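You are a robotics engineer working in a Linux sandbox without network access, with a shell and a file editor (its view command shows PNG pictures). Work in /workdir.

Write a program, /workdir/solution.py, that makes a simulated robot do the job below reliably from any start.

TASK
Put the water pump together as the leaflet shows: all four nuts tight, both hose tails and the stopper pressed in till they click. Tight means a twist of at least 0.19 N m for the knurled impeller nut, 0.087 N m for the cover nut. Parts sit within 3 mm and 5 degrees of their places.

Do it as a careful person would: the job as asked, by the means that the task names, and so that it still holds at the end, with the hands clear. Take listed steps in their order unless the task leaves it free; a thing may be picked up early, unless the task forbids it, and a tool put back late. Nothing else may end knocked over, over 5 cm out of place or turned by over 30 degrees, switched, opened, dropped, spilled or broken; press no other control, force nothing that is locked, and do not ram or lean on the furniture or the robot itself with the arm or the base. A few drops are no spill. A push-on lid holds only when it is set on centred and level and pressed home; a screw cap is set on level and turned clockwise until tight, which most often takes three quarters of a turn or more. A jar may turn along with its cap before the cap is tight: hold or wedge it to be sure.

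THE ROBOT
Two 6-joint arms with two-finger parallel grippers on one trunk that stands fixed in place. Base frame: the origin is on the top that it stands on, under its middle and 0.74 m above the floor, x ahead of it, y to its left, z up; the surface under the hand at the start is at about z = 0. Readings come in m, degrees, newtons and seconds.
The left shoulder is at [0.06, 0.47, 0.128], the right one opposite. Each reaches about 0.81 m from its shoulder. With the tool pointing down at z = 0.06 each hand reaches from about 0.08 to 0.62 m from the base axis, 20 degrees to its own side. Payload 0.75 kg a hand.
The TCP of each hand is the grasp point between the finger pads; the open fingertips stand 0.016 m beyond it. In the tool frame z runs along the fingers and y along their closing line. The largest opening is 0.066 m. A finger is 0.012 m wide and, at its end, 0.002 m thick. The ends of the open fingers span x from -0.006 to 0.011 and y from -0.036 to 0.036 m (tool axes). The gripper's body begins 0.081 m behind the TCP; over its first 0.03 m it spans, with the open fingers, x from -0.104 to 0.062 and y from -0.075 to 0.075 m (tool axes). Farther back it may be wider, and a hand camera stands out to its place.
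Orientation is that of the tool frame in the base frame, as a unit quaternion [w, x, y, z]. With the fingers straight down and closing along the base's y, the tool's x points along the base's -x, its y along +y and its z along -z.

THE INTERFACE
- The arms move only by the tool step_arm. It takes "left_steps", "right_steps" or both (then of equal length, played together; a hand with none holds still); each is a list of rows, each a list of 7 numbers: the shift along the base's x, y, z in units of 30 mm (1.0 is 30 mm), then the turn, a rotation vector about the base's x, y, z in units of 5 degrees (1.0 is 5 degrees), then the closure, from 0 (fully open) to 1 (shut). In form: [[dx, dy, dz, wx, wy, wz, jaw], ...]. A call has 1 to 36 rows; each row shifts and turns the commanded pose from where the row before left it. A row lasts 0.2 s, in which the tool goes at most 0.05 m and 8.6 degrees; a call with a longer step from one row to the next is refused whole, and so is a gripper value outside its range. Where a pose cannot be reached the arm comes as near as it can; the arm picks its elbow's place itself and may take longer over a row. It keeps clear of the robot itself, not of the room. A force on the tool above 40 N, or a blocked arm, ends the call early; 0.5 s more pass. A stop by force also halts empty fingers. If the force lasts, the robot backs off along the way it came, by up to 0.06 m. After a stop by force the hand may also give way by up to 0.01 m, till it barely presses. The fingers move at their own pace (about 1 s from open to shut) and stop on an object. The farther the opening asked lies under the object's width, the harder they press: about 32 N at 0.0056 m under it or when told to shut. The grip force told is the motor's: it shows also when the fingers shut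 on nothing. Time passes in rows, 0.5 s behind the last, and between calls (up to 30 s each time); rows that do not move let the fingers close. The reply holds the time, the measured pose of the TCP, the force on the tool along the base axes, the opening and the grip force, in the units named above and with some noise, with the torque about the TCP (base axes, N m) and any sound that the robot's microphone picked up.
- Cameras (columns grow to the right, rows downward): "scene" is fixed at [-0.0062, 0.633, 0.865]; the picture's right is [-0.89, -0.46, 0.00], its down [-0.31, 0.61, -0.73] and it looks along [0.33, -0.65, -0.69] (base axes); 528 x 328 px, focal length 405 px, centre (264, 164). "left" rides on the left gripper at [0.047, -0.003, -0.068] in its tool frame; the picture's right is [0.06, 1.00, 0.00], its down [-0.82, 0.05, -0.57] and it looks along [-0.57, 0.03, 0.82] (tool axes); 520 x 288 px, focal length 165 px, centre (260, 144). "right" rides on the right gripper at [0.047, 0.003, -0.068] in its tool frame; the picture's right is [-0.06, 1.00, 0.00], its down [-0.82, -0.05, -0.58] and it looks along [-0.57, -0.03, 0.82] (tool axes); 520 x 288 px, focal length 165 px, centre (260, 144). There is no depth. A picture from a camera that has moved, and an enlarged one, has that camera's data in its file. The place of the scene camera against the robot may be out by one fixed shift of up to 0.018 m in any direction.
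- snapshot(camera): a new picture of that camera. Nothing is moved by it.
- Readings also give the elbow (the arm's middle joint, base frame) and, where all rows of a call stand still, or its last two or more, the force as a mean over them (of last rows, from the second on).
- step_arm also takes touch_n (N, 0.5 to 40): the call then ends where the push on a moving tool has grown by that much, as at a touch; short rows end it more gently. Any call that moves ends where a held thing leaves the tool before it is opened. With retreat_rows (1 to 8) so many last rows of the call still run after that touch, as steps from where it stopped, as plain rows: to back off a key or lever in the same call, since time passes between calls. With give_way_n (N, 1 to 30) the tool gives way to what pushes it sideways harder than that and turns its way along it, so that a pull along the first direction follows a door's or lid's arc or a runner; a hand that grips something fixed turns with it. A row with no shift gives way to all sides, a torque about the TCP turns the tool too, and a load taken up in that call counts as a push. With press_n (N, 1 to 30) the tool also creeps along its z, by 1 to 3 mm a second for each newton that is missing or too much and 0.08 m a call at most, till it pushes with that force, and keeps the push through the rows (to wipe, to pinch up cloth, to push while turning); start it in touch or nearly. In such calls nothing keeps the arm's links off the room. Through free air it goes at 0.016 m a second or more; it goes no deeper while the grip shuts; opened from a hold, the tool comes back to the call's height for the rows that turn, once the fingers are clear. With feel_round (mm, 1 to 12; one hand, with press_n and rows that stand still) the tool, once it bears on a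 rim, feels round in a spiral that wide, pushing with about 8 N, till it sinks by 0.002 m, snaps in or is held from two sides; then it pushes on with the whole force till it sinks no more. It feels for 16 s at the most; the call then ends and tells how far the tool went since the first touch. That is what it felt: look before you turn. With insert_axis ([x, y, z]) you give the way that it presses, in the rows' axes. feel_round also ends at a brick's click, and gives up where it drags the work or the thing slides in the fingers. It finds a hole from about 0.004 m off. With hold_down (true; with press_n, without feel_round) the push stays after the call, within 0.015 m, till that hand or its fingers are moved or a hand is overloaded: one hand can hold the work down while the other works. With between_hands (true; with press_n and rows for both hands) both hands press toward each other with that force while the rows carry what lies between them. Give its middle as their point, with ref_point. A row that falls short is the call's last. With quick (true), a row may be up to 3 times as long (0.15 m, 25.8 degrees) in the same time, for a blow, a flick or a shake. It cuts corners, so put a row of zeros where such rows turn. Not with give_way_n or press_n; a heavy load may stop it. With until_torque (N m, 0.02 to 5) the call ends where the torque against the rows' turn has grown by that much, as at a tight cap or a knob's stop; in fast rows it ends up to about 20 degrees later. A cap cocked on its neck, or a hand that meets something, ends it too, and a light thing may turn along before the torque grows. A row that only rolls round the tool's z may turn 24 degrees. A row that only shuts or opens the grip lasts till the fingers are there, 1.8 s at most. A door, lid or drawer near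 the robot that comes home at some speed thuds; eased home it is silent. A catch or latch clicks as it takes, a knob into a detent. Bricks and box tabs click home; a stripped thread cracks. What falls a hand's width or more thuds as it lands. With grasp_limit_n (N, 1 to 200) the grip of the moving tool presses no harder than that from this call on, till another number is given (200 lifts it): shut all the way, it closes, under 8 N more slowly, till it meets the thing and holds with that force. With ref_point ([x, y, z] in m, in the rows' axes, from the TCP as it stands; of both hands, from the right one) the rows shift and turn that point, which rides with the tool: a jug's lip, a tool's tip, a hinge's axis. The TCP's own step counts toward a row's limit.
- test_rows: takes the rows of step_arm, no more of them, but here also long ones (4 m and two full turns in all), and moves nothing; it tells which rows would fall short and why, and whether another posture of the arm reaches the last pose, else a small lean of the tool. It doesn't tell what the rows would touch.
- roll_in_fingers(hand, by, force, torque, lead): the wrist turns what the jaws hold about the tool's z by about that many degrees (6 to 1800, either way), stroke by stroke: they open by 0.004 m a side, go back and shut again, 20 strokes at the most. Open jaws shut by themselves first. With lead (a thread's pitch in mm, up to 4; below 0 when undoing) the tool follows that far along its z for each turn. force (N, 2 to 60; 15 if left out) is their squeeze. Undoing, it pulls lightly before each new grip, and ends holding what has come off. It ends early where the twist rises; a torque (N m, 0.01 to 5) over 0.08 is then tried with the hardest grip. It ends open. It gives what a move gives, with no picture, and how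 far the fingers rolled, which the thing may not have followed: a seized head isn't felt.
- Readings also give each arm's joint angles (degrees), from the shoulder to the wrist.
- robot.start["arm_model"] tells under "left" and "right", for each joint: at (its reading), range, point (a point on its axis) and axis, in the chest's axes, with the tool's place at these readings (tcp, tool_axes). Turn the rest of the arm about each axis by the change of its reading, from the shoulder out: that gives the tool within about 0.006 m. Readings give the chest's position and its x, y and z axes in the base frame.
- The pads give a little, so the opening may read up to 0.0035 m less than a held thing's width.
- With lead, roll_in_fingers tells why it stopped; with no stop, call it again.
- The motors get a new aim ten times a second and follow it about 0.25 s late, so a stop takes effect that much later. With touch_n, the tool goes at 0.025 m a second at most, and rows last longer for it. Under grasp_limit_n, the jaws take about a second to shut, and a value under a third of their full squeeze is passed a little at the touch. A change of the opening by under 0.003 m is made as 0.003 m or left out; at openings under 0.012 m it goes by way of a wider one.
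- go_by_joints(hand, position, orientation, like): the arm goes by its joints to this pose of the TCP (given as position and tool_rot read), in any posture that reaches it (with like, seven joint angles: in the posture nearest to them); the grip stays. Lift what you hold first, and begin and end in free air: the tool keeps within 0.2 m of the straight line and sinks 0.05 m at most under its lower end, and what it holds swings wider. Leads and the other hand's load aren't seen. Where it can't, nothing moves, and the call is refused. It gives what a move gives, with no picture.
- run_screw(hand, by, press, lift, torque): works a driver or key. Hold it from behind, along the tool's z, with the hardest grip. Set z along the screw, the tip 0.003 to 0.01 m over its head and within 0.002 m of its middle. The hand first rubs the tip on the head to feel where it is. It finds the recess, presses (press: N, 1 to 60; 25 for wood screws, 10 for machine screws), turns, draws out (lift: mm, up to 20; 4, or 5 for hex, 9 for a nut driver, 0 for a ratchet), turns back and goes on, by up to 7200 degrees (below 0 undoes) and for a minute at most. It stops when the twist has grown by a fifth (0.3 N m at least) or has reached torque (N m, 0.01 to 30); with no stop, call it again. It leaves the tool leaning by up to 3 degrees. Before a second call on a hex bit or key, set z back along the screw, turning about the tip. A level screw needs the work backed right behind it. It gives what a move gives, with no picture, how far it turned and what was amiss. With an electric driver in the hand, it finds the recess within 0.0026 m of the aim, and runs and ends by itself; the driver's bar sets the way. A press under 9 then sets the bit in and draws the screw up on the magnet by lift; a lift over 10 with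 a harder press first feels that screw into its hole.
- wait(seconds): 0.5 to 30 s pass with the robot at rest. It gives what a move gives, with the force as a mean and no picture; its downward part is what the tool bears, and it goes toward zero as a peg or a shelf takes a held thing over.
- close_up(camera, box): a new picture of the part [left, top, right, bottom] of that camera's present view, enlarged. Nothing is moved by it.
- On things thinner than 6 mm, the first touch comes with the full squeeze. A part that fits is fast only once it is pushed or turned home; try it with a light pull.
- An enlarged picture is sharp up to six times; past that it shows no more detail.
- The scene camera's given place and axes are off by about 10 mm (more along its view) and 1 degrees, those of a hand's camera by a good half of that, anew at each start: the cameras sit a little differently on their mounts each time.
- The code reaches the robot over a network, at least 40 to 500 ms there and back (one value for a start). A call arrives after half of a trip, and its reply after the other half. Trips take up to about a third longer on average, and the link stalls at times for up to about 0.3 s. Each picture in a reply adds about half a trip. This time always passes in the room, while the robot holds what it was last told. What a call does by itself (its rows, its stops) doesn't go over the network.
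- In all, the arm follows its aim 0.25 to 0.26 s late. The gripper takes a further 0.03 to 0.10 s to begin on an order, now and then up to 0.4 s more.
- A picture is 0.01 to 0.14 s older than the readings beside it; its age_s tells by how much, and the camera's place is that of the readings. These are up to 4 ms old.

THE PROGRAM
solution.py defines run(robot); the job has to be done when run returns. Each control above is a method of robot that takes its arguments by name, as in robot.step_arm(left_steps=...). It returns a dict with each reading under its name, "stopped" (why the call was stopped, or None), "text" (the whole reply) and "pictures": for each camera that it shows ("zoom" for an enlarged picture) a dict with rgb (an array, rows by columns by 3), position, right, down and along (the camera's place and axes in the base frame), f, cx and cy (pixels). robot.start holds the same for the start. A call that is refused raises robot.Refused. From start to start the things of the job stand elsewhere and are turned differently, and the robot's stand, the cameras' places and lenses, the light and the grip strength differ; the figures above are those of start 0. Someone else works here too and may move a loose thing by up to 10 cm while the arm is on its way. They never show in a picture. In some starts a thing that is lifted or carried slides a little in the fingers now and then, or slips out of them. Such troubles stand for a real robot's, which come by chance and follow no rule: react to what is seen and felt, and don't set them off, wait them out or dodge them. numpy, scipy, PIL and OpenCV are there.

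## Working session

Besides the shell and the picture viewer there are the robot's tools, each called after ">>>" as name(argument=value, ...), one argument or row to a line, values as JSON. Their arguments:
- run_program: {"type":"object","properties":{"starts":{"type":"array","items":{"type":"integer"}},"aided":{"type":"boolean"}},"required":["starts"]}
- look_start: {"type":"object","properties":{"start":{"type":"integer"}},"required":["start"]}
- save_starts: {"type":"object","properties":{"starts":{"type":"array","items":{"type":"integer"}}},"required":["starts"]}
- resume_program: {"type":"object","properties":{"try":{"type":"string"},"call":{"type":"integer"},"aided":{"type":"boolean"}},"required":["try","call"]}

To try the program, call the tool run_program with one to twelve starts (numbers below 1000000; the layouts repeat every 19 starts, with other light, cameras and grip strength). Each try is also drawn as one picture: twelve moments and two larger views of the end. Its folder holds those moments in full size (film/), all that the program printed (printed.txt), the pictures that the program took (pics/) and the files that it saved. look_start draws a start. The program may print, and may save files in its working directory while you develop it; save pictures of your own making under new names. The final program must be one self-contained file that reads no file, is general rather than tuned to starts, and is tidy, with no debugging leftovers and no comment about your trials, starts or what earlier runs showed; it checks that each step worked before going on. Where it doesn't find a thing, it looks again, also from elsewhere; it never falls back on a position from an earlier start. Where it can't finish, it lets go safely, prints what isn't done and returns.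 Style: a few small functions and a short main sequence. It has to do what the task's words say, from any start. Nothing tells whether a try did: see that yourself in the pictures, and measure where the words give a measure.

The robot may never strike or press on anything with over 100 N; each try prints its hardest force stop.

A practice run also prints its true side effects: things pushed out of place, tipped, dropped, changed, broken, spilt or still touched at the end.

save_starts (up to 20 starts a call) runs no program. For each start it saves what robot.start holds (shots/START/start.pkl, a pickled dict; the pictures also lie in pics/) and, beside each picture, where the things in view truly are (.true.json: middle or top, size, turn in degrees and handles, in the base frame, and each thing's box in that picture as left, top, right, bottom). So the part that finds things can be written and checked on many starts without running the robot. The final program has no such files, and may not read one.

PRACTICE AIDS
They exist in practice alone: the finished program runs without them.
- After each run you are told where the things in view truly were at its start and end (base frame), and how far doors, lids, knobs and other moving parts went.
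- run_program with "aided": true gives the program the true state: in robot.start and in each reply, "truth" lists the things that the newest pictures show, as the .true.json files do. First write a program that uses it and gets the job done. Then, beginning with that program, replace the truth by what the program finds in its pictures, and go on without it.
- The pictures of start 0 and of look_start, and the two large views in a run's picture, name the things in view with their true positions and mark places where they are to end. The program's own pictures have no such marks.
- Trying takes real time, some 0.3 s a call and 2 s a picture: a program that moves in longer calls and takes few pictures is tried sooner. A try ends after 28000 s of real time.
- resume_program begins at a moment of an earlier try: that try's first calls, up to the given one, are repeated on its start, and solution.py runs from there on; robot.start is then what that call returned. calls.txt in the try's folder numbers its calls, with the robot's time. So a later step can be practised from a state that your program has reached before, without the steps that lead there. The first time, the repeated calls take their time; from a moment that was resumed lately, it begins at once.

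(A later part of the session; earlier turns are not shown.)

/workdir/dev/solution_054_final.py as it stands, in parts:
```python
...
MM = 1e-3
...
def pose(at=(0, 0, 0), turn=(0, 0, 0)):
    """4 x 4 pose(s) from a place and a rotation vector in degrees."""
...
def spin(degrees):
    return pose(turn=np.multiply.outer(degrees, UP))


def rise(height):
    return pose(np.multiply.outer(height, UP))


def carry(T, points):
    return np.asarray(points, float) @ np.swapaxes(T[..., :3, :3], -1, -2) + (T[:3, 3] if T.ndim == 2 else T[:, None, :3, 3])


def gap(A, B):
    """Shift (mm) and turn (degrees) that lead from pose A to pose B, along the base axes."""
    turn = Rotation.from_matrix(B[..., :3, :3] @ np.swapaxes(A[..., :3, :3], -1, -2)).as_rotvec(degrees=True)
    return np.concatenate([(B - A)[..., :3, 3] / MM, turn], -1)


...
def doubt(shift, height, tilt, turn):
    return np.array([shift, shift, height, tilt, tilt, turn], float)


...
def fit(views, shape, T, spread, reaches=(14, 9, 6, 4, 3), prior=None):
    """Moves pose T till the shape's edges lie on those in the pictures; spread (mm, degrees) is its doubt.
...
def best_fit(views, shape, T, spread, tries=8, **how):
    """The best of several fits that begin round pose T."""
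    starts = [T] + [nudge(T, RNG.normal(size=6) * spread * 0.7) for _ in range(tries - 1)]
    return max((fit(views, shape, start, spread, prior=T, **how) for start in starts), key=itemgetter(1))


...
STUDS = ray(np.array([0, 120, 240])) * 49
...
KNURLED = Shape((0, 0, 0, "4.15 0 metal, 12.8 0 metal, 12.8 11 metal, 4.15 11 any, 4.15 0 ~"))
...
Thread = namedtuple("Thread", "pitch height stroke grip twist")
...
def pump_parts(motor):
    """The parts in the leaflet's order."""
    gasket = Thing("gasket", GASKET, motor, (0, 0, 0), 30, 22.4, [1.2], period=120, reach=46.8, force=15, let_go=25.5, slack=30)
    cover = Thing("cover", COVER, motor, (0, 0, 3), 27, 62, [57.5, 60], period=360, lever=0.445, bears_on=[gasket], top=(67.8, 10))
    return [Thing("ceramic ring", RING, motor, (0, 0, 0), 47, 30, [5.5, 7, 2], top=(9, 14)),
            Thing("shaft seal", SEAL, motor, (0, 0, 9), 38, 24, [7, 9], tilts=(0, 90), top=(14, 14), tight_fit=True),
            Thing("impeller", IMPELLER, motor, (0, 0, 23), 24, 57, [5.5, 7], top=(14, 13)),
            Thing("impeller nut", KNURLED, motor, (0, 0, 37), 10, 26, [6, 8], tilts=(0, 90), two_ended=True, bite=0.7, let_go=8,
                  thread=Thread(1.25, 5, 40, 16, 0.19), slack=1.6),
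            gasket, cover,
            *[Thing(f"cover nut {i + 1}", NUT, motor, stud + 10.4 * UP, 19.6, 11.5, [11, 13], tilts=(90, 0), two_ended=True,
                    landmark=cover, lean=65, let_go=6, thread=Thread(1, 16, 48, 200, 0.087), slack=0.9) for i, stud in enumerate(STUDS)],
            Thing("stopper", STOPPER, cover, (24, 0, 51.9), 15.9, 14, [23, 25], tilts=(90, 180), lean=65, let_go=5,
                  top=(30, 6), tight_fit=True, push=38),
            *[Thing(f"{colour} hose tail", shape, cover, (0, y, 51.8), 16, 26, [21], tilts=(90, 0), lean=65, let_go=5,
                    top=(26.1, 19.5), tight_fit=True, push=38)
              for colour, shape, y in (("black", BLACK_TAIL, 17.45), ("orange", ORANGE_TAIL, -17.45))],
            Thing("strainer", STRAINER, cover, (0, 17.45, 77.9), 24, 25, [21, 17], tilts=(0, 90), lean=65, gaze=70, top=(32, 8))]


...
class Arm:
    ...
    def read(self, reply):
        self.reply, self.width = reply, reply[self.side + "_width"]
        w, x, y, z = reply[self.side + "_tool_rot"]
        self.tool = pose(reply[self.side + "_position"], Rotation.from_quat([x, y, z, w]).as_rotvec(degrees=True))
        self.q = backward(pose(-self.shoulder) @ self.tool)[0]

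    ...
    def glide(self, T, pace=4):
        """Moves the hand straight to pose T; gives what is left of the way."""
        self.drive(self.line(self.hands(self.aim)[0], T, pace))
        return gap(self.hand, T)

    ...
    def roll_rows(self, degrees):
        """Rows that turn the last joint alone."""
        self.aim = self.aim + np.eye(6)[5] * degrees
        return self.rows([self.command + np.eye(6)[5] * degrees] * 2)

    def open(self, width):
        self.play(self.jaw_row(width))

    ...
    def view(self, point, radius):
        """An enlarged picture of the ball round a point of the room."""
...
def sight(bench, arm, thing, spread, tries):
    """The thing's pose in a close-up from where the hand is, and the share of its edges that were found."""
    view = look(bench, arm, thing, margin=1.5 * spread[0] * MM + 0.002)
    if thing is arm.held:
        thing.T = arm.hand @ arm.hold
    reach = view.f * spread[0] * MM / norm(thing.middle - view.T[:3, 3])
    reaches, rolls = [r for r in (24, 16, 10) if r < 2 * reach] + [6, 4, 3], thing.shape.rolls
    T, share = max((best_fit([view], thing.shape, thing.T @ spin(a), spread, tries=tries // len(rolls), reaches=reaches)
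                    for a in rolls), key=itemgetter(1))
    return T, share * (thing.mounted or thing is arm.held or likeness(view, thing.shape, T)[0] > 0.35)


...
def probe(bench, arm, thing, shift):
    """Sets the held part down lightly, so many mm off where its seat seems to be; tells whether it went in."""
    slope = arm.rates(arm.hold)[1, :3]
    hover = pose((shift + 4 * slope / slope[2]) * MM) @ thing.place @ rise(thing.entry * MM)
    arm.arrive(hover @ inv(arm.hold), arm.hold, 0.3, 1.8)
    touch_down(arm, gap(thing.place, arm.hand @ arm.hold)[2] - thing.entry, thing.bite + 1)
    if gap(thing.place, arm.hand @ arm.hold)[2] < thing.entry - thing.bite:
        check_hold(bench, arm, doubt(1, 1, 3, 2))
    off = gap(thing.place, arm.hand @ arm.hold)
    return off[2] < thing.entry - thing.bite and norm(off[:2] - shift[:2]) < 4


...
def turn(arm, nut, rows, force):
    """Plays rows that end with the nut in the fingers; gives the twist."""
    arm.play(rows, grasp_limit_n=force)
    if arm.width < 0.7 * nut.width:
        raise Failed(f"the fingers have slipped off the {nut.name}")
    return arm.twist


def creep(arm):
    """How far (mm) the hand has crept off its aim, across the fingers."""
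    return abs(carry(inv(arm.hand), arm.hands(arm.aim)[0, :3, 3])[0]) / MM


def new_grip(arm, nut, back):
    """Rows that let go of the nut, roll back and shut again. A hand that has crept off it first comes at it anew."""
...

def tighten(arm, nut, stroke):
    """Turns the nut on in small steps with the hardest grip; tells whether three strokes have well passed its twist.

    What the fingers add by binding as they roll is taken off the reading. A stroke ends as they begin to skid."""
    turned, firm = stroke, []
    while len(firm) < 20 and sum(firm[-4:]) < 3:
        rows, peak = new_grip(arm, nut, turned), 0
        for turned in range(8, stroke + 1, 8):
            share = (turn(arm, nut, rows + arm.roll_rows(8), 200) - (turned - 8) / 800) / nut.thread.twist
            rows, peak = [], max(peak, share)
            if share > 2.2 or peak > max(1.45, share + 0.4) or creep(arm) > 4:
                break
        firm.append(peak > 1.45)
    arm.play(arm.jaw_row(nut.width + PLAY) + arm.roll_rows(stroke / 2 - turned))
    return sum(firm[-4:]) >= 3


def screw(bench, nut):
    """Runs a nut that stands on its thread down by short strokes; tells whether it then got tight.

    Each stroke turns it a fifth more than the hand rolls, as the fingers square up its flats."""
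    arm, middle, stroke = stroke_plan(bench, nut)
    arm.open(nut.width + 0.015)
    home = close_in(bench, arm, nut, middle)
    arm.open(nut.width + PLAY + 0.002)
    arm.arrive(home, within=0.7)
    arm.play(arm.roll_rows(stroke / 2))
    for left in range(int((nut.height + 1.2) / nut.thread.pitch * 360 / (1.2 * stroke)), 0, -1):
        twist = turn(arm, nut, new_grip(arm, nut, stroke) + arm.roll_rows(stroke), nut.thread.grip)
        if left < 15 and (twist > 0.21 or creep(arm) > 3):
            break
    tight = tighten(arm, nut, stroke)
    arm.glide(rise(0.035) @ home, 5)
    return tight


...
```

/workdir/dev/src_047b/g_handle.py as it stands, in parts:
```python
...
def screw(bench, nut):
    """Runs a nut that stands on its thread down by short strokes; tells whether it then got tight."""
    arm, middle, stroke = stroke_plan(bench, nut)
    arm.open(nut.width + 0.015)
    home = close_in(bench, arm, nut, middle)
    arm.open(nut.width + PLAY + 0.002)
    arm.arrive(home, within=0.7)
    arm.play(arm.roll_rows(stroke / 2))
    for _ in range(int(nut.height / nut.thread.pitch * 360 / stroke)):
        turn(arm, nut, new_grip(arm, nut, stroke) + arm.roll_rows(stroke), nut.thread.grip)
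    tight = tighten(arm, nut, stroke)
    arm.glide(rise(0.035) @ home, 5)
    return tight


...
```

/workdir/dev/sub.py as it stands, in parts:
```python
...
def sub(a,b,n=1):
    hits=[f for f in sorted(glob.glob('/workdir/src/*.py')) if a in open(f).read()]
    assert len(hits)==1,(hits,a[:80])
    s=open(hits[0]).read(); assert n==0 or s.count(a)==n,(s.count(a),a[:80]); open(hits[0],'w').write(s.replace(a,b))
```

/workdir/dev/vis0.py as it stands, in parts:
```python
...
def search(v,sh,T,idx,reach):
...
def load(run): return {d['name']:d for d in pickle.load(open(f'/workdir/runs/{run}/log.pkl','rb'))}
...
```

```bash
cd /workdir; python3 - <<'E'
import glob,re
rows=[]
for d in sorted(glob.glob('runs/05[123]_*')):
    try: L=open(d+'/trace.txt').read().split('\n')
    except: continue
    mot=''; 
    for i,l in enumerate(L):
        if '= motor' in l: mot=re.search(r'motor (\[.*?\])',l).group(1)
        if 'stroke_plan' in l:
            nm=l.split('stroke_plan')[1]
            t=next((x for x in L[i:i+60] if re.search(r'= (True|False) -?\d',x)),'')
            j=L.index(t) if t else i
            s=next((x for x in L[j:j+14] if 'see_on_seat' in x),'')
            m=re.search(r'\[(.*?)\]',s)
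            rows.append(('impeller' in nm,int(re.search(r'lean (\d+)',nm).group(1)),d[-3:],mot[:4],nm.replace('cover nut','').replace('impeller nut','').replace('stroke','').replace('lean',''),m.group(1).split()[2] if m else '?',t.split('=')[-1][-110:]))
for r in sorted(rows):
    if r[0] or r[1]>=10: print(*r[2:])
print(len(rows))
E
```

```text
216 [223   1 left  10  48 0.4  True 3 -6 4 5 2 2 0 1 -5 0 8 7 0 1 3 13 9 7 5 -3 -4 2 5 5 4 6 9 8 11 18 8 3 -4 -4 15 19 13 6 12 11 -2
216 [223   1 left  10  48 0.4  True 3 -6 4 5 2 2 0 1 -5 0 8 7 0 1 3 13 9 7 5 -3 -4 2 5 5 4 6 9 8 11 18 8 3 -4 -4 15 19 13 6 12 11 -2
230 [ 32   1 right  10  48 0.1  True 16 14 18 17 8 17 2
247 [ 32   1 right  10  48 -0.2  True 3 4 6 9 15 13 11 9 12 13 14 4 13 13 14 19 17 17 1
247 [ 32   1 right  10  48 -0.8 
247 [ 32   2 right  10  48 -0.2  True 3 1 -9 1 21 10 -3 -3 1 23 4 2 -1 4 25 2
247 [ 32   2 right  10  48 0.1  True 254.5/4 284.0/-9 267.4/4 269.5/3 244.2/-3 239.4/5 238.7/9 238.5/12 237.6/23 275.4/-9
249 [ 32   1 right  10  48 -0.7  True -2 0 5 0 1 0 1 5 4 5 10 12 14 8 -6 -5 7 12 10 12 6 1
249 [ 32   2 right  10  48 -0.3  True -2 3 2 0 2 5 2 -1 -1 1 3 4 0 1 6 0 1 5 -2 -2 3 6 9 8 12 11 14 11 11 0 11 13 18 26 -6 -5 -4 18 -1
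268 [ 32   1 right  10  48 0.6  True 6 25 1 12 14 11 -6 9 18 0
212 [331   1 left  15  48 -0.2  True 10 8 6 -1 12 -4
212 [331   3 right  15  48 0.3  True 15 19 20 13 15 20 16 16 9 11 18 19 20 11 -6
213 [335   3 right  15  48 -0.  True 17 9 18 12 19 16 4 4
214 [333   1 left  15  48 -0.1  True 3 -5 4 -6 -4 -5 -7 -5 1 2 18 -8 -9 21 15 12 15 -3
214 [333   2 left  15  48 0.3  True 13 10 -4 -7 10 28 13 1 -1 -2 4 28 14 9 3 -3 -5 26 -3
215 [282   1 right  15  48 -0.5  True 32 28 17 -6
215 [282   2 left  15  48 -0.5  True 13 23 13 24 12 28 2
215 [282   3 right  15  48 0.1  True 19 16 9 18 17 13 22 2
216 [223   3 right  15  48 0.2  True 5 22 20 12 2 24 18 20 12 -2 21 22 21 1
218 [332   1 left  15  48 -0.  True 3 25 -2 20 -2 17 18 -2
218 [332   2 left  15  48 -0.  True 9 2 1 -2 16 25 9 3 -1 -5 20 10 2 2 -9 19 19 -3
218 [332   3 left  15  48 0.1  True -3 -2 -1 0 1 1 2 -3 0 1 6 8 12 21 20 16 7
220 [278   1 left  15  48 -0.4  True 5 -8 -7 25 5 -10 -1 19 -6 -4 -6 14 -4
220 [278   1 left  15  48 -0.4  True 5 -8 -7 25 5 -10 -1 19 -6 -4 -6 14 -4
220 [278   1 left  15  48 -0.4  True 5 -8 -7 25 5 -10 -1 19 -6 -4 -6 14 -4
220 [278   1 left  15  48 -0.4  True 5 -8 -7 25 5 -10 -1 19 -6 -4 -6 14 -4
220 [278   1 left  15  48 -0.5 
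220 [278   1 left  15  48 -0.6 
220 [278   1 left  15  48 -0.7 
220 [278   1 left  15  48 5.3 
220 [278   3 right  15  48 -0.7  True 14 5 12 10 13 7 2 0 19 28 -6
223 [285   1 left  15  48 0.1  True 0 -4 -2 1 4 4 6 14 16 15 1
223 [285   2 left  15  48 0.2  True -7 5 25 -4 4 15 20 16 14 -6 -3 21 21 20 12 1
223 [285   3 left  15  48 0.1  True 9 8 1 -6 4 17 13 11 12 12 0 5 3 17 -1
224 [327   1 right  15  48 -0.3  True 4 10 3 14 21 -4 3 -5 17 21 -2 1 -12 11 29 21 -10
224 [327   3 right  15  48 -0.1  True 12 7 1 -5 16 23 12 9 0 -6 18 23 12 11 3 -10 12 20 0
230 [ 32   2 right  15  48 -0.3  True 5 3 -11 -3 9 13 9 3 12 5 4
230 [ 32   3 right  15  48 -0.1  True 12 14 16 21 -9 14 19 23 5 -4 10 27 3
232 [336   2 left  15  48 -0.1  True 14 19 14 3 20 17 14 26 17 15 0
232 [336   2 left  15  48 0.5  True 274.5/-2 285.4/-8 269.7/-5 269.9/-1 243.5/-7 244.9/-6 242.4/7 242.3/8 242.2/11 240.8/22 276.8/-10
233 [333   1 left  15  48 -0.3 1/-1 286.9/-10 268.7/1 272.8/-3 271.2/-1 247.7/3 245.0/-2 241.9/9 241.7/9 241.5/13 241.3/20 240.5/17 275.0/-10
233 [333   1 left  15  48 0.  True -2 4 -3 -3 1 -5 -1 -1 0 4 -1 -1 -1 -4 -5 -6 -3 0 5 -1 -4 7 1 7 5 12 13 23 3
233 [333   2 left  15  48 -0.1  True 20 10 18 13 16 13 6 1 -2 19 -2
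233 [333   2 left  15  48 -0.3 1/-1 286.9/-10 268.7/1 272.8/-3 271.2/-1 247.7/3 245.0/-2 241.9/9 241.7/9 241.5/13 241.3/20 240.5/17 275.0/-10
236 [286   3 right  15  48 -0.3  True -2 1 17 18 21 -1 -9 17 21 19 1 -6 13 25 -2
238 [333   1 right  15  48 -0.6  True 15 23 19 22 20 10 -4
238 [333   1 right  15  48 -1.4 
238 [333   2 left  15  48 0.1  True 270.2/-2 282.9/-11 268.0/1 243.9/3 245.9/4 242.8/1 243.8/4 240.3/8 239.8/12 238.8/21 273.3/-10
238 [333   3 right  15  48 0.  True -5 -4 20 3 -4 18 20 1 -7 18 -2
239 [277   1 left  15  48 -0.1 4.9/-2 288.1/-9 288.9/-8 273.5/4 275.2/4 249.5/-5 249.1/3 246.2/8 246.2/10 245.4/12 245.9/14 244.7/19 279.7/-8
239 [277   1 left  15  48 -0.2  True 9 24 14 8
239 [277   2 left  15  48 -0.1 4.9/-2 288.1/-9 288.9/-8 273.5/4 275.2/4 249.5/-5 249.1/3 246.2/8 246.2/10 245.4/12 245.9/14 244.7/19 279.7/-8
239 [277   2 left  15  48 0.1  True 12 1 -5 4 23 8 4 -6 -5 18 24 8 -1 -2 -1 22 -5
244 [329   1 left  15  48 0.7  True 8 2 4 -3 -6 31 -1 22 -3 21 4
244 [329   2 left  15  48 0.2  True -4 14 20 20 16 0 11 27 1 8 16 18 15 -2
244 [329   2 left  15  48 0.4 ue 274.1/-5 284.8/-10 269.5/-0 270.1/-8 245.6/-5 241.6/8 241.2/9 241.5/13 241.3/18 241.4/18 240.4/37 275.7/-11
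244 [329   3 right  15  48 0.4  True -6 2 19 19 22 8 -2 -4 22 -7 -2 15 25 2
245 [272   1 right  15  48 0.2  True 280.4/-4 291.2/-10 277.2/1 250.8/-7 249.8/2 247.3/8 247.3/8 246.9/12 246.0/26 279.1/-11
245 [272   2 left  15  48 -0.4  True -10 9 29 -6 9 26 -8 6 23 22 -2
245 [272   3 right  15  48 -0.4  True 13 24 15 24 10 22 -1
246 [284   1 left  15  48 0.4  True 249.9/3 280.4/-2 266.9/-0 240.4/-2 240.2/4 237.8/8 237.6/10 237.2/12 236.2/21 270.3/-9
246 [284   1 right  15  48 -0.5  True 17 20 18 5
246 [284   2 left  15  48 -0.7  True 22 25 25 21 -1
246 [284   2 left  15  48 0.4  True 249.9/3 280.4/-2 266.9/-0 240.4/-2 240.2/4 237.8/8 237.6/10 237.2/12 236.2/21 270.3/-9
246 [284   3 right  15  48 0.1  True 19 19 12 21 18 12 22 3
247 [ 32   3 right  15  48 -0.2  True 9 8 1 -3 24 9 5 -1 0 22 9 6 1 -3 18 25 -3
251 [335   2 left  15  48 0.3  True 1 -1 20 24 2 3 18 20 3 -3 14 21 -4
251 [335   2 left  15  48 0.5  True 270.5/-4 284.2/-9 270.7/-1 242.5/4 244.5/-4 243.6/4 242.3/7 242.0/11 241.8/13 241.9/16 240.6/26 277.2/-9
251 [335   3 right  15  48 -0.5  True 20 11 15 12 20 4
258 [278   2 left  15  48 0.6 True 283.2/-0 289.4/-7 273.9/4 248.8/-2 248.1/-2 248.9/-6 246.1/7 246.0/10 246.0/10 245.7/22 244.9/30 280.2/-9
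258 [278   2 left  15  48 0.7  True -3 -6 12 22 0 -3 15 22 -1 -7 18 22 -7
258 [278   3 right  15  48 -0.1  True 3 -2 18 22 2 -8 18 20 24 -1 -1 17 25 -3
268 [ 32   1 right  15  48 0.8  True 259.9/-3 278.5/-8 286.6/-7 269.9/1 272.4/-7 271.9/3 244.5/3 247.0/-4 242.3/5 240.8/11 239.6/24 278.1/-9
268 [ 32   2 right  15  48 0.2  True 5 -8 -9 -3 20 9 -2 -3 7 19 2 0 -5 -4 21 0
268 [ 32   2 right  15  48 0.8  True 259.9/-3 278.5/-8 286.6/-7 269.9/1 272.4/-7 271.9/3 244.5/3 247.0/-4 242.3/5 240.8/11 239.6/24 278.1/-9
268 [ 32   3 right  15  48 0.2  True 2 25 -3 26 28 -2 26 22 21 17 -5
212 [331   2 left  20  48 -0.4  True 18 11 4 16 19 7 18 16 8 6 -6
213 [335   1 left  20  48 -0.4  True -1 -2 8 -1 21 17 15
213 [335   1 left  20  48 -0.4  True -1 -2 8 -1 21 17 15
213 [335   1 left  20  48 -0.4  True -1 -2 8 -1 21 17 15
213 [335   1 left  20  48 -0.4  True -1 -2 8 -1 21 17 15
213 [335   1 left  20  48 0.6 
213 [335   1 left  20  48 5. 
213 [335   1 left  20  48 ? 
213 [335   2 left  20  48 -0.3  True 12 15 18 13 6 27 11 22 1
214 [333   3 right  20  48 0.1  True 1 -4 11 28 -1 -7 10 22 6 -5 10 22 -2
216 [223   2 left  20  48 0.3  True 11 9 23 16 19 12 23 22 21 16 -9
217 [287   1 right  20  48 0.2  True 8 -2 -7 9 0 3 -10 12 11 13 19 5 -8 13 18 9 -3 -2 15 14 15 -7
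217 [287   2 left  20  48 0.1  True 17 18 12 21 19 16 15 22 21 14 3
217 [287   3 right  20  48 -0.1  True 11 11 8 16 10 5 0 -3 14 16 14 8 -1
220 [278   2 left  20  48 0.2  True 21 21 20 19 17 17 21 21 17 10 7 -3
224 [327   2 left  20  48 -0.1  True 3 -4 16 24 -3 -9 17 -2 -5 21 5
232 [336   1 left  20  48 -0.  True -15 6 2 22 -13 22 3
232 [336   3 right  20  48 -0.4  True 16 9 2 1 -1 22 13 7 4 -5 4 19 12 7 6 -1 -1 13 -3
233 [333   3 right  20  48 -0.  True 9 5 4 2 22 5 7 -5 5 21 9 2 2 4 21 0
236 [286   1 right  20  48 -0.4  True 20 28 16 -1
236 [286   1 right  20  48 -1.7 
236 [286   2 left  20  48 -0.5 
236 [286   2 left  20  48 -0.5  True 13 19 16 13 10 22 19 22 16 24 6
238 [333   2 left  20  48 0.1  True 2 -4 17 19 23 1 -7 13 22 4 -4 12 22 -1
239 [277   3 right  20  48 -0.1  True 10 8 1 -4 2 18 15 9 3 -3 5 21 12 9 1 -4 1 14 -2
244 [329   1 left  20  48 -0.4 
245 [272   1 left  20  48 -0.1  True 8 9 7 10 25 -7
245 [272   2 left  20  48 0.2  True 280.4/-4 291.2/-10 277.2/1 250.8/-7 249.8/2 247.3/8 247.3/8 246.9/12 246.0/26 279.1/-11
249 [ 32   3 right  20  48 -0.4  True -4 -5 1 4 9 -2 -6 20 9 9 -11 23 9 7 -9 21 1
258 [278   1 left  20  48 0.6 True 283.2/-0 289.4/-7 273.9/4 248.8/-2 248.1/-2 248.9/-6 246.1/7 246.0/10 246.0/10 245.7/22 244.9/30 280.2/-9
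258 [278   1 left  20  48 0.8  True 2 0 9 -5
232 [336   1 left  25  48 -0.7 
251 [335   1 left  25  48 -0.9 
251 [335   1 left  25  48 0.2  True -11 13 -8 15 11 -13 1 16 7 8 -6 6 11 16 14 14
251 [335   1 left  25  48 1.1  True 10 9 0 13 6 -4 -6 11 12 7 -11 -9 -10 -2 -2 -9 -9 -10
212 [331   left  0  40 0.9  True 36 24 31 25 11 40 24 6
214 [333   left  0  40 1.1  True 13 3 26 46 28 12 24 13 -20 35 58 -3
215 [282   right  0  40 1.1  True 17 13 -2 34 51 31 21 40 24 -2
216 [223   left  0  40 0.5  True 2 -2 2 -6 -2 5 -2 39 48 3 54 3 57 4
217 [287   right  0  40 0.9  True 32 24 39 27 44 6
218 [332   left  0  40 1.  True 10 7 4 19 29 45 50 44 6
220 [278   left  0  40 1.1  True 7 8 12 12 18 28 51 37 54 31 53 2
223 [285   left  0  40 1.1  True 39 62 0 43 -7 53 3
224 [327   right  0  40 1.1  True 4 2 3 1 2 5 46 -2 43 64 7 8 59 -2
230 [ 32   right  0  40 1.1  True 45 50 52 0
233 [333   left  0  40 0.8  True 31 15 29 12 23 13 -9 42 54 -5
238 [333   right  0  40 1.  True 20 24 44 12 -3 45 11 -5 41 55 -1
239 [277   left  0  40 1.1  True 33 15 31 21 31 22 2
244 [329   left  0  40 1.  True 41 37 11 5 -1 -3 4 45 48 4
245 [272   left  0  40 0.2  True 3 6 5 11 9 17 28 54 -4 17 48 0 15 48 4
247 [ 32   right  0  40 1.1  True 32 18 31 21 34 23 0
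249 [ 32   right  0  40 1.4  True 44 59 53 3
258 [278   left  0  40 1.  True 13 -5 27 43 58 33 27 5 27 20 6 8 53 -3
268 [ 32   right  0  40 1.1  True 44 39 63 6 61 4
213 [335   left  5  40 0.4  True 25 10 -8 37 49 34 22 30 24 -3
236 [286   right  5  40 1.2  True -2 2 1 -2 0 -2 0 3 9 9 45 14 -5 36 56 18 2 3 52 2
246 [284   right  5  40 1.  True 3 -2 1 -3 1 -2 6 31 52 13 0 45 21 2 40 52 2
232 [336   left  10  40 0.4  True 4 -1 2 2 4 4 1 18 51 9 -3 44 8 -4 43 1
251 [335   left  10  40 0.4  True 0 0 -2 -4 -3 42 46 36 55 1
135
```

```bash
cd /workdir; cat dev/endcheck.py; grep -h -E 'ENDCHECK|CHECK' runs/053*/trace.txt | cut -c1-170 | head -30; grep -l crack runs/*/trace.txt; sed -n '/^def fit/,$p' src/b_fit.py; grep -n 'rolls' src/b_fit.py
```

```text
_install2=install
def endcheck(bench,nut):
    inspect(bench,nut)
    arm, middle, stroke = stroke_plan(bench, nut)
    arm.open(nut.width + 0.015)
    home = close_in(bench, arm, nut, middle)
    arm.open(nut.width + PLAY + 0.002)
    arm.arrive(home, within=0.7)
    def yaw():
        m=carry(nut.place,nut.shape.middle); _view(arm,m,.02)
        c=[t for t in D.truth if t['name']==TN[nut.name.rstrip('123 ')] and norm(m-t['centre'])<.025]
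        return c[0]['yaw'] if c else np.nan
    y0=yaw(); turned=stroke/2
    for k in range(2):
        arm.play(new_grip(arm,nut,turned),grasp_limit_n=200); s=f'{arm.twist*100:.0f}/{(y0-yaw()+90)%360-90:.0f}'
        for turned in range(5,31,5):
            tw=turn(arm,nut,arm.roll_rows(5),200); s+=f' {tw*100:.0f}/{(y0-yaw()+90)%360-90:.0f}'
            if creep(arm)>4 or tw>nut.thread.twist*2.2: break
        LOG('CHECK',nut.name,s)
    arm.play(arm.jaw_row(nut.width + PLAY) + arm.roll_rows(stroke / 2 - turned))
    arm.glide(rise(0.035) @ home, 5)
def install(b,th,*a):
    _install2(b,th,*a)
    if th.name=='cover nut 3':
        for nut in b.things[6:8]:
            D.n0=D.n
            try: endcheck(b,nut)
            except Failed: clear_both(b,a[0])
 895 CHECK cover nut 1 -10/0 8/0 14/0 21/0
 905 CHECK cover nut 1 -8/-1 -1/-1 11/-1 19/-1 26/-1
 933 CHECK cover nut 2 -13/0 10/0 18/0 16/1 21/1
 939 CHECK cover nut 2 -7/1 6/1 20/1
1029 CHECK cover nut 1 7/0 28/1
1033 CHECK cover nut 1 5/1 25/2
1067 CHECK cover nut 2 2/0 15/0 9/1 9/1 18/1 7/1 9/1
1081 CHECK cover nut 2 -2/1 16/2 13/2 11/2 9/2 11/2 9/2
 998 CHECK cover nut 1 -6/0 21/1
1002 CHECK cover nut 1 -0/1 22/1
1031 CHECK cover nut 2 -8/0 -1/0 15/0 17/1 21/1
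1039 CHECK cover nut 2 -10/1 -4/1 13/1 21/2
 934 CHECK cover nut 1 -2/0 22/0
 938 CHECK cover nut 1 -5/0 20/0
 970 CHECK cover nut 2 -5/0 -0/0 -5/0 -4/-1 -2/-1 16/-1 25/0
 984 CHECK cover nut 2 3/0 1/0 -3/0 -6/-1 0/-1 14/-1 24/0
 965 CHECK cover nut 1 7/0 28/0
 969 CHECK cover nut 1 10/0 31/1
1002 CHECK cover nut 2 -3/0 13/0 8/0 1/0 -2/0 -2/0 -1/0
1016 CHECK cover nut 2 -3/0 13/0 7/0 2/0 -0/0 4/0 -0/0
1032 CHECK cover nut 1 2/0 5/0 0/0 13/0 26/0
1040 CHECK cover nut 1 -9/0 6/0 3/-1 20/-1
1068 CHECK cover nut 2 -5/0 1/0 -14/0 -2/0 16/0 21/1
1080 CHECK cover nut 2 -7/1 -2/1 -10/1 -0/0 12/1 23/1
 975 CHECK cover nut 2 -9/0 -14/-1 -12/-1 -8/-1 13/-1 24/0
 987 CHECK cover nut 2 -8/0 -2/0 -14/0 -6/0 13/0 28/0
1031 CHECK cover nut 1 -9/0 3/0 14/0 25/1
1039 CHECK cover nut 1 -10/1 -0/1 11/1 22/1
1062 CHECK cover nut 2 -4/0 13/0 26/1
1068 CHECK cover nut 2 -6/1 18/1 24/1
def fit(views, shape, T, spread, reaches=(14, 9, 6, 4, 3), prior=None):
    """Moves pose T till the shape's edges lie on those in the pictures; spread (mm, degrees) is its doubt.

    Gives the pose and the share of the visible edges that were found."""
    prior, stiff = T if prior is None else prior, np.diag(np.asarray(spread, float) ** -2)
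    for reach in reaches:
        found = [view.match(shape, T, reach) for view in views]
        for _ in range(2):
            H, g, hits = stiff.copy(), stiff @ gap(T, prior), []
            for view, (place, px, across, weight) in zip(views, found):
                world = carry(T, place)
                seen = carry(inv(view.T), world)
                miss = ((px - view.f * seen[:, :2] / seen[:, 2:] - view.centre) * across).sum(1)
                pull = np.c_[across, -(across * seen[:, :2]).sum(1) / seen[:, 2]] * view.f / seen[:, 2:] @ view.T[:3, :3].T
                J = np.c_[pull * MM, np.radians(np.cross(world - T[:3, 3], pull))]
                w = weight / (1 + (3.5 * miss / reach) ** 2) ** 1.5 / (reach / 2) ** 2
                H, g = H + J.T @ (J * w[:, None]), g + J.T @ (w * miss)
                hits.append(weight * np.exp(-(miss / 1.2) ** 2))
            T = nudge(T, np.linalg.solve(H, g))
    hits = np.concatenate(hits)
    return T, hits.sum() / max(len(hits), 20, len(shape.fixed[0]) / 15)


def best_fit(views, shape, T, spread, tries=8, **how):
    """The best of several fits that begin round pose T."""
    starts = [T] + [nudge(T, RNG.normal(size=6) * spread * 0.7) for _ in range(tries - 1)]
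    return max((fit(views, shape, start, spread, prior=T, **how) for start in starts), key=itemgetter(1))


def scan(view, shape, poses, reach):
    """Slides the shape's outline at each pose over the picture, by up to so many pixels.

    Gives the poses, each moved on its level to where it fits best, the best first."""
    size = view.f * shape.radius / norm(carry(poses[0], shape.middle) - view.T[:3, 3])
    scale = min(1, 24 / size)
    small = cv2.resize(view.tone, None, fx=scale, fy=scale, interpolation=cv2.INTER_AREA)
    dx, dy = (cv2.Sobel(small, cv2.CV_32F, *order) / 8 for order in ((1, 0), (0, 1)))
    whole, reach, maps = np.sqrt((dx * dx + dy * dy).sum(2)) + 1e-6, int(reach * scale) + 1, []
    for c, s, _ in ray(np.arange(8) * 22.5):
        part = norm(float(c) * dx + float(s) * dy, axis=2)
        strength = cv2.dilate(np.clip((whole - 2) / 10, 0, 1) * (part / whole) ** 8, np.ones((2, 2)))
        maps.append(np.pad(cv2.GaussianBlur(strength, (0, 0), 0.7), reach))
    windows, results = sliding_window_view(np.array(maps), (2 * reach + 1,) * 2, (1, 2)), []
    for T in poses:
        _, px, across = view.outline(shape, T)
        step = len(px) // 150 + 1
        x, y = np.clip(np.round((px[::step] + 0.5) * scale), 0, np.array(small.shape[1::-1]) - 1).astype(int).T
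        score = windows[np.round(bearing(across[::step].T) / 22.5).astype(int) % 8, y, x].sum(0) / max(len(x), 30)
        middle, shift = carry(T, shape.middle), (np.array(np.unravel_index(score.argmax(), score.shape))[::-1] - reach) / scale
        results.append((score.max(), pose(view.on_plane(view.pixels(middle) + shift, middle[2]) - middle) @ T))
    return [T for _, T in sorted(results, key=lambda result: -result[0])]


def likeness(view, shape, T, blob=None):
    """How well the colours agree with the shape's paints at pose T, and how much of the blob it covers."""
    px = view.pixels(carry(T, shape.fixed[0]))
    low, high = np.clip([px.min(0), px.max(0)], 0, view.size - 1)
    grid = np.stack(np.meshgrid(*np.linspace(low, high, 40).T), -1).reshape(-1, 2)
    depth, face = shape.cast(carry(inv(T), view.T[:3, 3]), view.rays(grid) @ T[:3, :3])
    on = np.flatnonzero(depth < np.inf)
    on = on[view.shows(view.T[:3, 3] + view.rays(grid[on]) * depth[on, None])]
    if len(on) < 100:
        return 0, 0
    x, y = np.round(grid[on]).astype(int).T
    agreement = np.array([PAINTS[name] for name in shape.paint])[face[on], view.tints[y, x]]
    agreement[view.rgb[y, x, 1] > 245] = 0.9     # glare has no colour
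    light = view.tone[y, x].mean(1) / np.median(view.tone[::8, ::8])
    least, most = np.array([LIGHTNESS.get(name, (0, 9)) for name in shape.paint])[face[on]].T
    agreement *= np.clip(1 + 4 * np.minimum(light - least, most - light), 0, 1)
    return agreement.mean(), blob is None or min(1, blob[y, x].sum() * np.prod(high - low) / 39 ** 2 / blob.sum())
45:        self.rolls = np.arange(0, 360 / sides, 15) if sides else [0]
```

```bash
cd /workdir; cat /tmp/t6.py; cat dev/plantest.py dev/sub.py; sed -n '/^def gap/,/^def leaning/p' src/a_geom.py | head -60; sed -n 25,48p src/b_fit.py
```

```text
import re,sys
exec(open('/workdir/dev/off.py').read())
def refine(v,sh,T,s,spread,prior):
    for _ in range(2):
        m=carry(T,sh.middle); way=(m-v.T[:3,3])/norm(m-v.T[:3,3]); ax=np.cross(way,T[:3,2]); ax/=norm(ax)
        T,s=max([(T,s)]+[fit([v],sh,pose(m+d*MM*way,a*ax)@pose(-m)@T,spread,reaches=(6,4,3),prior=prior) for d in(-3,0,3) for a in(-5,0,5)],key=itemgetter(1))
    return T,s
def job(d):
    run=d.split('/')[-1]; out=[]
    try: tr=open(d+'/trace.txt').read().splitlines(); S=shots(run)
    except: return out
    n=0; last=None; lu=False
    for l in tr:
        w=l.split()
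        if len(w)<3: continue
        if w[1]=='put_on': n=0
        if w[1]=='line_up': lu=True
        if w[1]=='sight' and lu and int(w[0]) in S: last=int(w[0]); lu=False
        if w[1]=='probe' and last:
            n+=1
            if ' True ' not in l: continue
            a,b=[np.array(x.split(),float) for x in re.findall(r'\[([^\]]*)\]',l)[:2]]
            v=S[last]; (k,(T,s)),=v.rec['fits'].items(); sh=globals()[k]; way=v.T[:3,2]; u=way[:2]/norm(way[:2])
            T2,s2=refine(v,sh,T,s,doubt(3,2,5,3),T); g=gap(T,T2)
            out.append((k,int(angle(way,-UP)),n,s,s2,b[:2]@u,g[:2]@u,norm(g[3:5]),run[-3:],last))
    return out
if __name__=='__main__':
    from multiprocessing import Pool
    R_=sum(Pool(2).map(job,sorted(glob.glob('/workdir/runs/05[23]_*')+glob.glob('/workdir/runs/04[89]_*'))),[]); pickle.dump(R_,open('/tmp/r6.pkl','wb'))
    for r in sorted(R_):
        if (abs(r[6])>.7 or r[2]>4): print(r[0],r[1],'n',r[2],'%.2f>%.2f end %.1f change %.1f tilt %.1f'%r[3:8],*r[8:])
    for k in sorted({r[0] for r in R_}):
        for lo,hi in((0,55),(55,180)):
            A=np.array([r[3:8] for r in R_ if r[0]==k and lo<=r[1]<hi])
            if len(A): print(k,lo,len(A),'share %.2f>%.2f'%tuple(A[:,:2].mean(0)),'end %.2f+-%.2f -> %.2f+-%.2f'%(A[:,2].mean(),A[:,2].std(),(A[:,2]+A[:,3]).mean(),(A[:,2]+A[:,3]).std()))
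exec(open('dev/off.py').read())
exec(open('dev/dbg.py').read().split('class Counted')[0])
class R: start=START0
TN={'ceramic ring':'ceramic seal ring','shaft seal':'sprung shaft seal','impeller':'brass impeller','impeller nut':'knurled impeller nut','gasket':'pump gasket','cover':'pump cover','cover nut':'cover nut','black hose tail':'black hose tail','orange hose tail':'orange hose tail','stopper':'priming stopper','strainer':'inlet strainer'}
TR=pickle.load(open('dev/truths.pkl','rb'))
def setup(k):
    b=Bench(R)
    for a,d in zip(b.arms,ck('052_start230','cal')['arms']): a.lens=d['lens']
    truth=list(TR[k]); m=[t for t in truth if t['name']=='pump motor'][0]['centre']
    b.motor.T=pose([m[0],m[1],FLANGE_TOP]); b.site=pose([m[0],m[1],0]); b.board=(b.site,(0.145,0,0),(0.275,0.35,BOARD_TOP)); b.leaflet=(b.site@pose([.218,.13,BOARD_TOP],[0,24,0]),(0.1,0,0.15),(0.1,0.22,0.16))
    g=np.array(list(product(np.arange(-.128,.2,.004),np.arange(-.348,.35,.004),[1.]))); w=np.array(list(product(np.arange(.07-m[0],-.130,.004),np.arange(-.348,.35,.004),[-1.]))); b.ground=np.r_[g,w]
    B=[(0.07+x,0.245+y,0.018,0.006) for x in(-.03,.03) for y in np.arange(-.06,.061,.006)]+[(0.17,y,0.027,0.016) for y in np.arange(-.175,-.09,.01)]+[(0.17,y,0.02,0.008) for y in np.arange(-.31,-.18,.008)]
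    b.balls=np.array(B)+[m[0],m[1],0,0]
    for th in b.things:
        c=[t for t in truth if t['name']==TN[th.name.rstrip('123 ')]]
        if not c: continue
        t=c[0]; truth.remove(t)
        Rr=spin(t['yaw']+90)@pose(turn=[0,t['tilt'],0]); th.T=pose(t['centre'])@Rr@pose(-th.shape.middle)
        if 5<t['tilt']<80:
            c=np.array(t['centre'])-[m[0],m[1],0]; out=np.array([-1,0,0.]) if abs(c[0]+.13)<abs(abs(c[1])-.35) else np.array([0,np.sign(c[1]),0.])
            if t['tilt']<60: th.T=pose(t['centre'])@pose(turn=np.cross(UP,out)*t['tilt'])@spin(t['yaw']+90)@pose(-th.shape.middle)
    return b
def job(k):
    b=setup(k); s='%2d '%k
    for th in b.things:
        t0=time.time()
        if th.T is not None:
          try:
            for leg in range(4):
                a,ap,g,op,spot=plan(b,th,0); s+=f"{'E'*int(abs(g[2,1])>.7)}{'n'*int(op-th.span(g)<.01)}{'s'*int(not np.allclose(ap,g))}{a.side[0]}{angle((th.T@g)[:3,2],-UP):.0f}/{angle(((th.place if spot is None else spot)@g)[:3,2],-UP):.0f}"
                if th.shape is COVER: s+='[%.3f %.3f]'%(lever(a.joints(th.T@g))[0],lever(a.joints((th.place if spot is None else spot)@g))[0])
                if spot is None: break
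                th.T=spot; s+='>' if th.shape is not COVER else '>%d,%d>'%tuple(spot[:2,3]*100)
          except Failed as e: s+='FAIL'
        if time.time()-t0>8: s+=f'({time.time()-t0:.0f}s)'
        s+=' | '; th.T=th.place; th.mounted=True
    print(s,flush=True)
if __name__=='__main__':
    cv2.setNumThreads(1)
    from multiprocessing import Pool
    Pool(2).map(job,[int(a) for a in sys.argv[1:]] or range(19),1)
import glob
def sub(a,b,n=1):
    hits=[f for f in sorted(glob.glob('/workdir/src/*.py')) if a in open(f).read()]
    assert len(hits)==1,(hits,a[:80])
    s=open(hits[0]).read(); assert n==0 or s.count(a)==n,(s.count(a),a[:80]); open(hits[0],'w').write(s.replace(a,b))
def gap(A, B):
    """Shift (mm) and turn (degrees) that lead from pose A to pose B, along the base axes."""
    turn = Rotation.from_matrix(B[..., :3, :3] @ np.swapaxes(A[..., :3, :3], -1, -2)).as_rotvec(degrees=True)
    return np.concatenate([(B - A)[..., :3, 3] / MM, turn], -1)


def nudge(T, step):
    """The inverse of gap: T shifted, and turned about its own origin."""
    step = np.asarray(step, float)
    out = pose(turn=step[..., 3:]) @ T
    out[..., :3, 3] = T[..., :3, 3] + step[..., :3] * MM
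    return out


def aligned(T, axis=UP):
    """T turned the shortest way, about its own origin, till its z lies along the axis."""
    normal = np.cross(T[:3, 2], axis)
    return nudge(T, np.r_[0, 0, 0, normal / (norm(normal) + 1e-12) * angle(T[:3, 2], axis)])


def doubt(shift, height, tilt, turn):
    return np.array([shift, shift, height, tilt, tilt, turn], float)


def angle(a, b):
    return np.degrees(np.arctan2(norm(np.cross(a, b), axis=-1), np.sum(a * np.asarray(b), -1)))


def bearing(v):
    return np.degrees(np.arctan2(v[1], v[0]))


def ray(degrees):
    return np.stack([np.cos(np.radians(degrees)), np.sin(np.radians(degrees)), 0 * np.asarray(degrees)], -1)


# ---------------------------------------------------------------- arm kinematics

UPPER_ARM, FOREARM, HAND = 0.3059, 0.3000, 0.1997
WRIST_TO_TOOL = np.array([[0, 0, 1], [0, 1, 0], [-1, 0, 0.0]])
JOINT_LOW = np.array([-165, -85, 15, -165, 8, -168])
JOINT_HIGH = np.array([165, 78, 160, 165, 122, 168])


def forward(q):
    """Elbow, wrist and tool pose, from the shoulder, for rows of six joint angles."""
    q = np.atleast_2d(q)
    upper = Rotation.from_euler("ZY", q[:, :2], degrees=True)
    fore = Rotation.from_euler("ZY", np.c_[q[:, 0], q[:, 1] + q[:, 2] - 90], degrees=True)
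    elbow = upper.apply([0, 0, UPPER_ARM])
    wrist = elbow + fore.apply([FOREARM, 0, 0])
    T = np.tile(np.eye(4), (len(q), 1, 1))
    T[:, :3, :3] = (fore * Rotation.from_euler("XYX", q[:, 3:], degrees=True)).as_matrix() @ WRIST_TO_TOOL
    T[:, :3, 3] = wrist + HAND * T[:, :3, 2]
    return elbow, wrist, T


def backward(T):
    """Joint angles, elbow up, for tool poses seen from the shoulder; out of reach gives a straight elbow."""
    T = T.reshape(-1, 4, 4)
            profile = [entry.split() for entry in text.split(",")]
            corner = np.array([entry[:2] for entry in profile], float)
            out = np.diff(corner, axis=0)[:, ::-1] * [1, -1]
            out /= norm(out, axis=1, keepdims=True)
            for i, (r, z) in enumerate(corner):
                if i < len(out):
                    faces.append([x, y, r, z, *corner[i + 1], sides])
                    self.paint.append(profile[i][2])
                    if corner[i + 1, 1] > z + 1:
                        widest = max(r, corner[i + 1, 0]) * (1.1 if sides else 1)
                        self.blocks.append(np.array([x, y, corner[:, 0].min() or -99, widest, z, corner[i + 1, 1]]) * MM)
                if r > 0 and profile[i][-1] != "~":
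                    edges.append(self.rim(np.array([x, y, z]), r, sides, out[max(i - 1, 0)], out[min(i, len(out) - 1)]))
                if sides and i < len(out) and out[i, 0] > 0.99:
                    half = 180 / sides
                    for a in np.arange(half, 360, 2 * half):
                        foot = [x, y, z] + ray(a) * r / np.cos(np.radians(half))
                        edges.append(self.line(foot, foot + (corner[i + 1, 1] - z) * UP, ray(a - half), ray(a + half)))
        self.faces = np.array(faces, float).reshape(-1, 7) * MM
        self.fixed, sides = np.concatenate(edges, 1), max([body[2] for body in bodies], default=0)
        self.rolls = np.arange(0, 360 / sides, 15) if sides else [0]
        self.middle = (self.fixed[0].min(0) + self.fixed[0].max(0)) / 2
        self.radius = norm(self.fixed[0] - self.middle, axis=1).max()
```

```bash
cd /workdir; python3 - <<'E'
exec(open('/workdir/dev/sub.py').read())
sub('''def scan(view, shape, poses, reach):''','''def polish(view, shape, best, spread, prior):
    """One picture tells depth and slant poorly, and a fit may come to rest at wrong ones. Tries those round it."""
    for _ in range(2):
        T, middle = best[0], carry(best[0], shape.middle)
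        way = middle - view.T[:3, 3]
        way, hinge = (v / norm(v) for v in (way, np.cross(way, T[:3, 2])))
        starts = [pose(middle + d * MM * way, a * hinge) @ pose(-middle) @ T for d in (-3, 0, 3) for a in (-5, 0, 5)]
        best = max(best, *(fit([view], shape, start, spread, (6, 4, 3), prior) for start in starts), key=itemgetter(1))
    return best


def scan(view, shape, poses, reach):''')
sub('''    T, share = max((best_fit([view], thing.shape, thing.T @ spin(a), spread, tries=tries // len(rolls), reaches=reaches)
                    for a in rolls), key=itemgetter(1))
''','''    fits = {a: best_fit([view], thing.shape, thing.T @ spin(a), spread, tries=tries // len(rolls), reaches=reaches) for a in rolls}
    roll = max(rolls, key=lambda a: fits[a][1])
    T, share = polish(view, thing.shape, fits[roll], spread, thing.T @ spin(roll)) if thing is arm.held else fits[roll]
''')
sub('''norm(off[:2] - shift[:2]) < 4''','''norm(off[:2] - shift[:2] / 2) < 4''')
sub('''def tighten(arm, nut, stroke):''','''def resists(bench, arm, nut, stroke):
    """Makes a stroke; tells whether two pictures on the way show the nut's flats standing still."""
    turn(arm, nut, new_grip(arm, nut, stroke), 200)
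    before, share = sight(bench, arm, nut, doubt(2, 2, 2, 8), 24)
    turn(arm, nut, arm.roll_rows(30), 200)
    after, share_after = sight(bench, arm, nut, doubt(2, 2, 2, 8), 24)
    turn(arm, nut, arm.roll_rows(stroke - 30), 200)
    return min(share, share_after) > 0.4 and abs((gap(before, after)[5] + 30) % 60 - 30) < 10


def run_down(bench, arm, nut, stroke):
    """Runs a nut down its thread; tells whether it may have come to its seat.

    Each stroke turns it a fifth more than the hand rolls, as the fingers square up its flats. On flats, the fingers
    of a leaning hand bind, which feels like the seat; so such a nut has to be seen standing still."""
    for left in range(int((nut.height + 1.2) / nut.thread.pitch * 360 / (1.2 * stroke)), 0, -1):
        twist = turn(arm, nut, new_grip(arm, nut, stroke) + arm.roll_rows(stroke), nut.thread.grip)
        if left < 15 and (twist > 0.21 or creep(arm) > 3):
            break
    nut.T = nut.place
    return nut.shape is KNURLED or any(all(resists(bench, arm, nut, stroke) for _ in range(2)) for _ in range(20))


def tighten(arm, nut, stroke):''')
sub('''    """Runs a nut that stands on its thread down by short strokes; tells whether it then got tight.

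    Each stroke turns it a fifth more than the hand rolls, as the fingers square up its flats."""
''','''    """Runs a nut that stands on its thread down by short strokes; tells whether it then got tight."""
''')
sub('''    for left in range(int((nut.height + 1.2) / nut.thread.pitch * 360 / (1.2 * stroke)), 0, -1):
        twist = turn(arm, nut, new_grip(arm, nut, stroke) + arm.roll_rows(stroke), nut.thread.grip)
        if left < 15 and (twist > 0.21 or creep(arm) > 3):
            break
    tight = tighten(arm, nut, stroke)
    arm.glide(rise(0.035) @ home, 5)
    return tight
''','''    down, tight = run_down(bench, arm, nut, stroke), tighten(arm, nut, stroke)
    arm.glide(rise(0.035) @ home, 5)
    return down and tight
''')
E
sed -i 's|if th.shape is COVER: s+=.\[%.3f %.3f\].*|if th.shape is NUT and spot is None: s+="g%d"%angle((g@a.lens)[:3,2],-UP)|' dev/plantest.py
sed -i 's|        if th.T is not None:|        if th.T is not None and (th.shape is NUT or not os.environ.get("NUTS")):|; 1i import os,sys' dev/plantest.py
export OMP_NUM_THREADS=1; time NUTS=1 python3 dev/plantest.py | sed 's/ |  / /g; s/| *|/|/g' | sort -n
```

```text
 0  |  | l45/45>r0/0g34(9s) | r45/45g10 | r15/15>r45/45g79 |  | 
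 1  |  | r30/60g25 | r30/60g94 |  | 
 2  |  | r30/60g25 | l30/60g24 |  | 
 3  |  | l30/60g24 | l45/45g9 | r45/45g10 |  | 
 4  |  | l45/45g9 | r45/45g10 | r45/45g10 |  | 
 5  |  | r30/60g25 | r30/60g25 | r45/45g10 |  | 
 6  |  | l45/45g9 | r45/45g10 | r45/45g79 |  | 
 7  |  | r30/60g94 | nr45/45>l15/15g50(31s) | r45/45g79 |  | 
 8  |  | r45/45g79 | r45/45g79 |  | 
 9  |  | l45/45g9 | r45/45>l15/15g50 | sl45/45g80 |  | 
10  |  | l30/60g95 | l30/60g24 | r45/45g10 |  | 
11  |  | r45/45g10 | sr15/15>r45/45g10(16s) | r15/0>r30/60g94(8s) |  | 
12  |  | r30/60g94 | r45/45g79 |  | 
13  |  | r30/60g25 | r30/60g94 | r45/45g10 |  | 
14  |  | l30/60g24 | l30/60g24 | l45/45g9 |  | 
15  |  | r45/45g79 |  | 
16  |  | l45/45g9 | r30/60g25 | r45/45g10 |  | 
17  |  | l45/45g9 | l45/45g9 | r30/60g94 |  | 
18  |  | Er0/0>r45/45g10(10s) | r45/45g10 |  | 
real	0m58.962s
user	1m46.956s
sys	0m0.683s
```

```bash
cd /workdir; python3 - <<'E'
exec(open('/workdir/dev/sub.py').read())
sub('''landmark=cover, lean=65, let_go=6, thread=Thread(1, 16, 48, 200, 0.087), slack=0.9) for i, stud in enumerate(STUDS)],''','''landmark=cover, lean=65, gaze=70, let_go=6, thread=Thread(1, 16, 48, 200, 0.087), slack=0.9)
              for i, stud in enumerate(STUDS)],''')
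E
export OMP_NUM_THREADS=1; time NUTS=1 python3 dev/plantest.py | sed 's/ |  / /g; s/| *|/|/g' | sort -n
python3 - <<'E'
import pickle,numpy as np
R=pickle.load(open('/tmp/r6.pkl','rb'))
for k in sorted({r[0] for r in R}):
  for lo,hi in((0,18),(18,40),(40,60),(60,72),(72,86),(86,180)):
    n=[r[2] for r in R if r[0]==k and lo<=r[1]<hi]
    if n and k in('NUT','STOPPER','BLACK_TAIL','ORANGE_TAIL'): print(k,lo,hi,len(n),'%.2f'%np.mean(n),max(n))
E
```

```text
 0  |  | l45/45>r0/0g34(9s) | r45/45g10 | r0/0>r30/60g25 |  | 
 1  |  | r30/60g25 | r30/60g25 |  | 
 2  |  | r30/60g25 | l30/60g24 |  | 
 3  |  | l30/60g24 | l45/45g9 | r45/45g10 |  | 
 4  |  | l45/45g9 | r45/45g10 | r45/45g10 |  | 
 5  |  | r30/60g25 | r30/60g25 | r45/45g10 |  | 
 6  |  | l45/45g9 | r45/45g10 | r45/45g10 |  | 
 7  |  | r0/0>r45/45g10 | nr45/45>l15/15g50(23s) | r45/45>r15/15g49(10s) |  | 
 8  |  | r30/60g25 | r30/60g25 |  | 
 9  |  | l45/45g9 | r45/45>l15/15g50 | sl45/45>l15/15g20(8s) |  | 
10  |  | l30/30>r30/60g25 | l30/60g24 | r45/45g10 |  | 
11  |  | r45/45g10 | sr15/15>r45/45g10(20s) | r15/0>r45/45g10(15s) |  | 
12  |  | r30/60g25 | r45/45g10 |  | 
13  |  | r30/60g25 | r30/60g25 | r45/45g10 |  | 
14  |  | l30/60g24 | l30/60g24 | l45/45g9 |  | 
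15  |  | r30/60g25 |  | 
16  |  | l45/45g9 | r30/60g25 | r45/45g10 |  | 
17  |  | l45/45g9 | l45/45g9 | r30/60g25 |  | 
18  |  | Er0/0>r45/45g10(9s) | r45/45g10 |  | 
BLACK_TAIL 0 18 13 1.31 2
BLACK_TAIL 18 40 10 1.40 3
BLACK_TAIL 72 86 21 1.14 2
BLACK_TAIL 86 180 1 2.00 2
NUT 0 18 56 1.29 6
NUT 18 40 28 1.04 2
NUT 40 60 6 1.00 1
NUT 60 72 2 1.00 1
NUT 72 86 25 2.64 25
NUT 86 180 18 2.72 7
ORANGE_TAIL 0 18 10 1.20 2
ORANGE_TAIL 18 40 14 1.43 4
ORANGE_TAIL 72 86 12 1.33 2
ORANGE_TAIL 86 180 9 1.22 2
STOPPER 0 18 17 1.35 3
STOPPER 18 40 3 1.00 1
STOPPER 72 86 15 1.20 2
STOPPER 86 180 10 2.60 16
real	1m11.638s
user	2m14.413s
sys	0m0.477s
```

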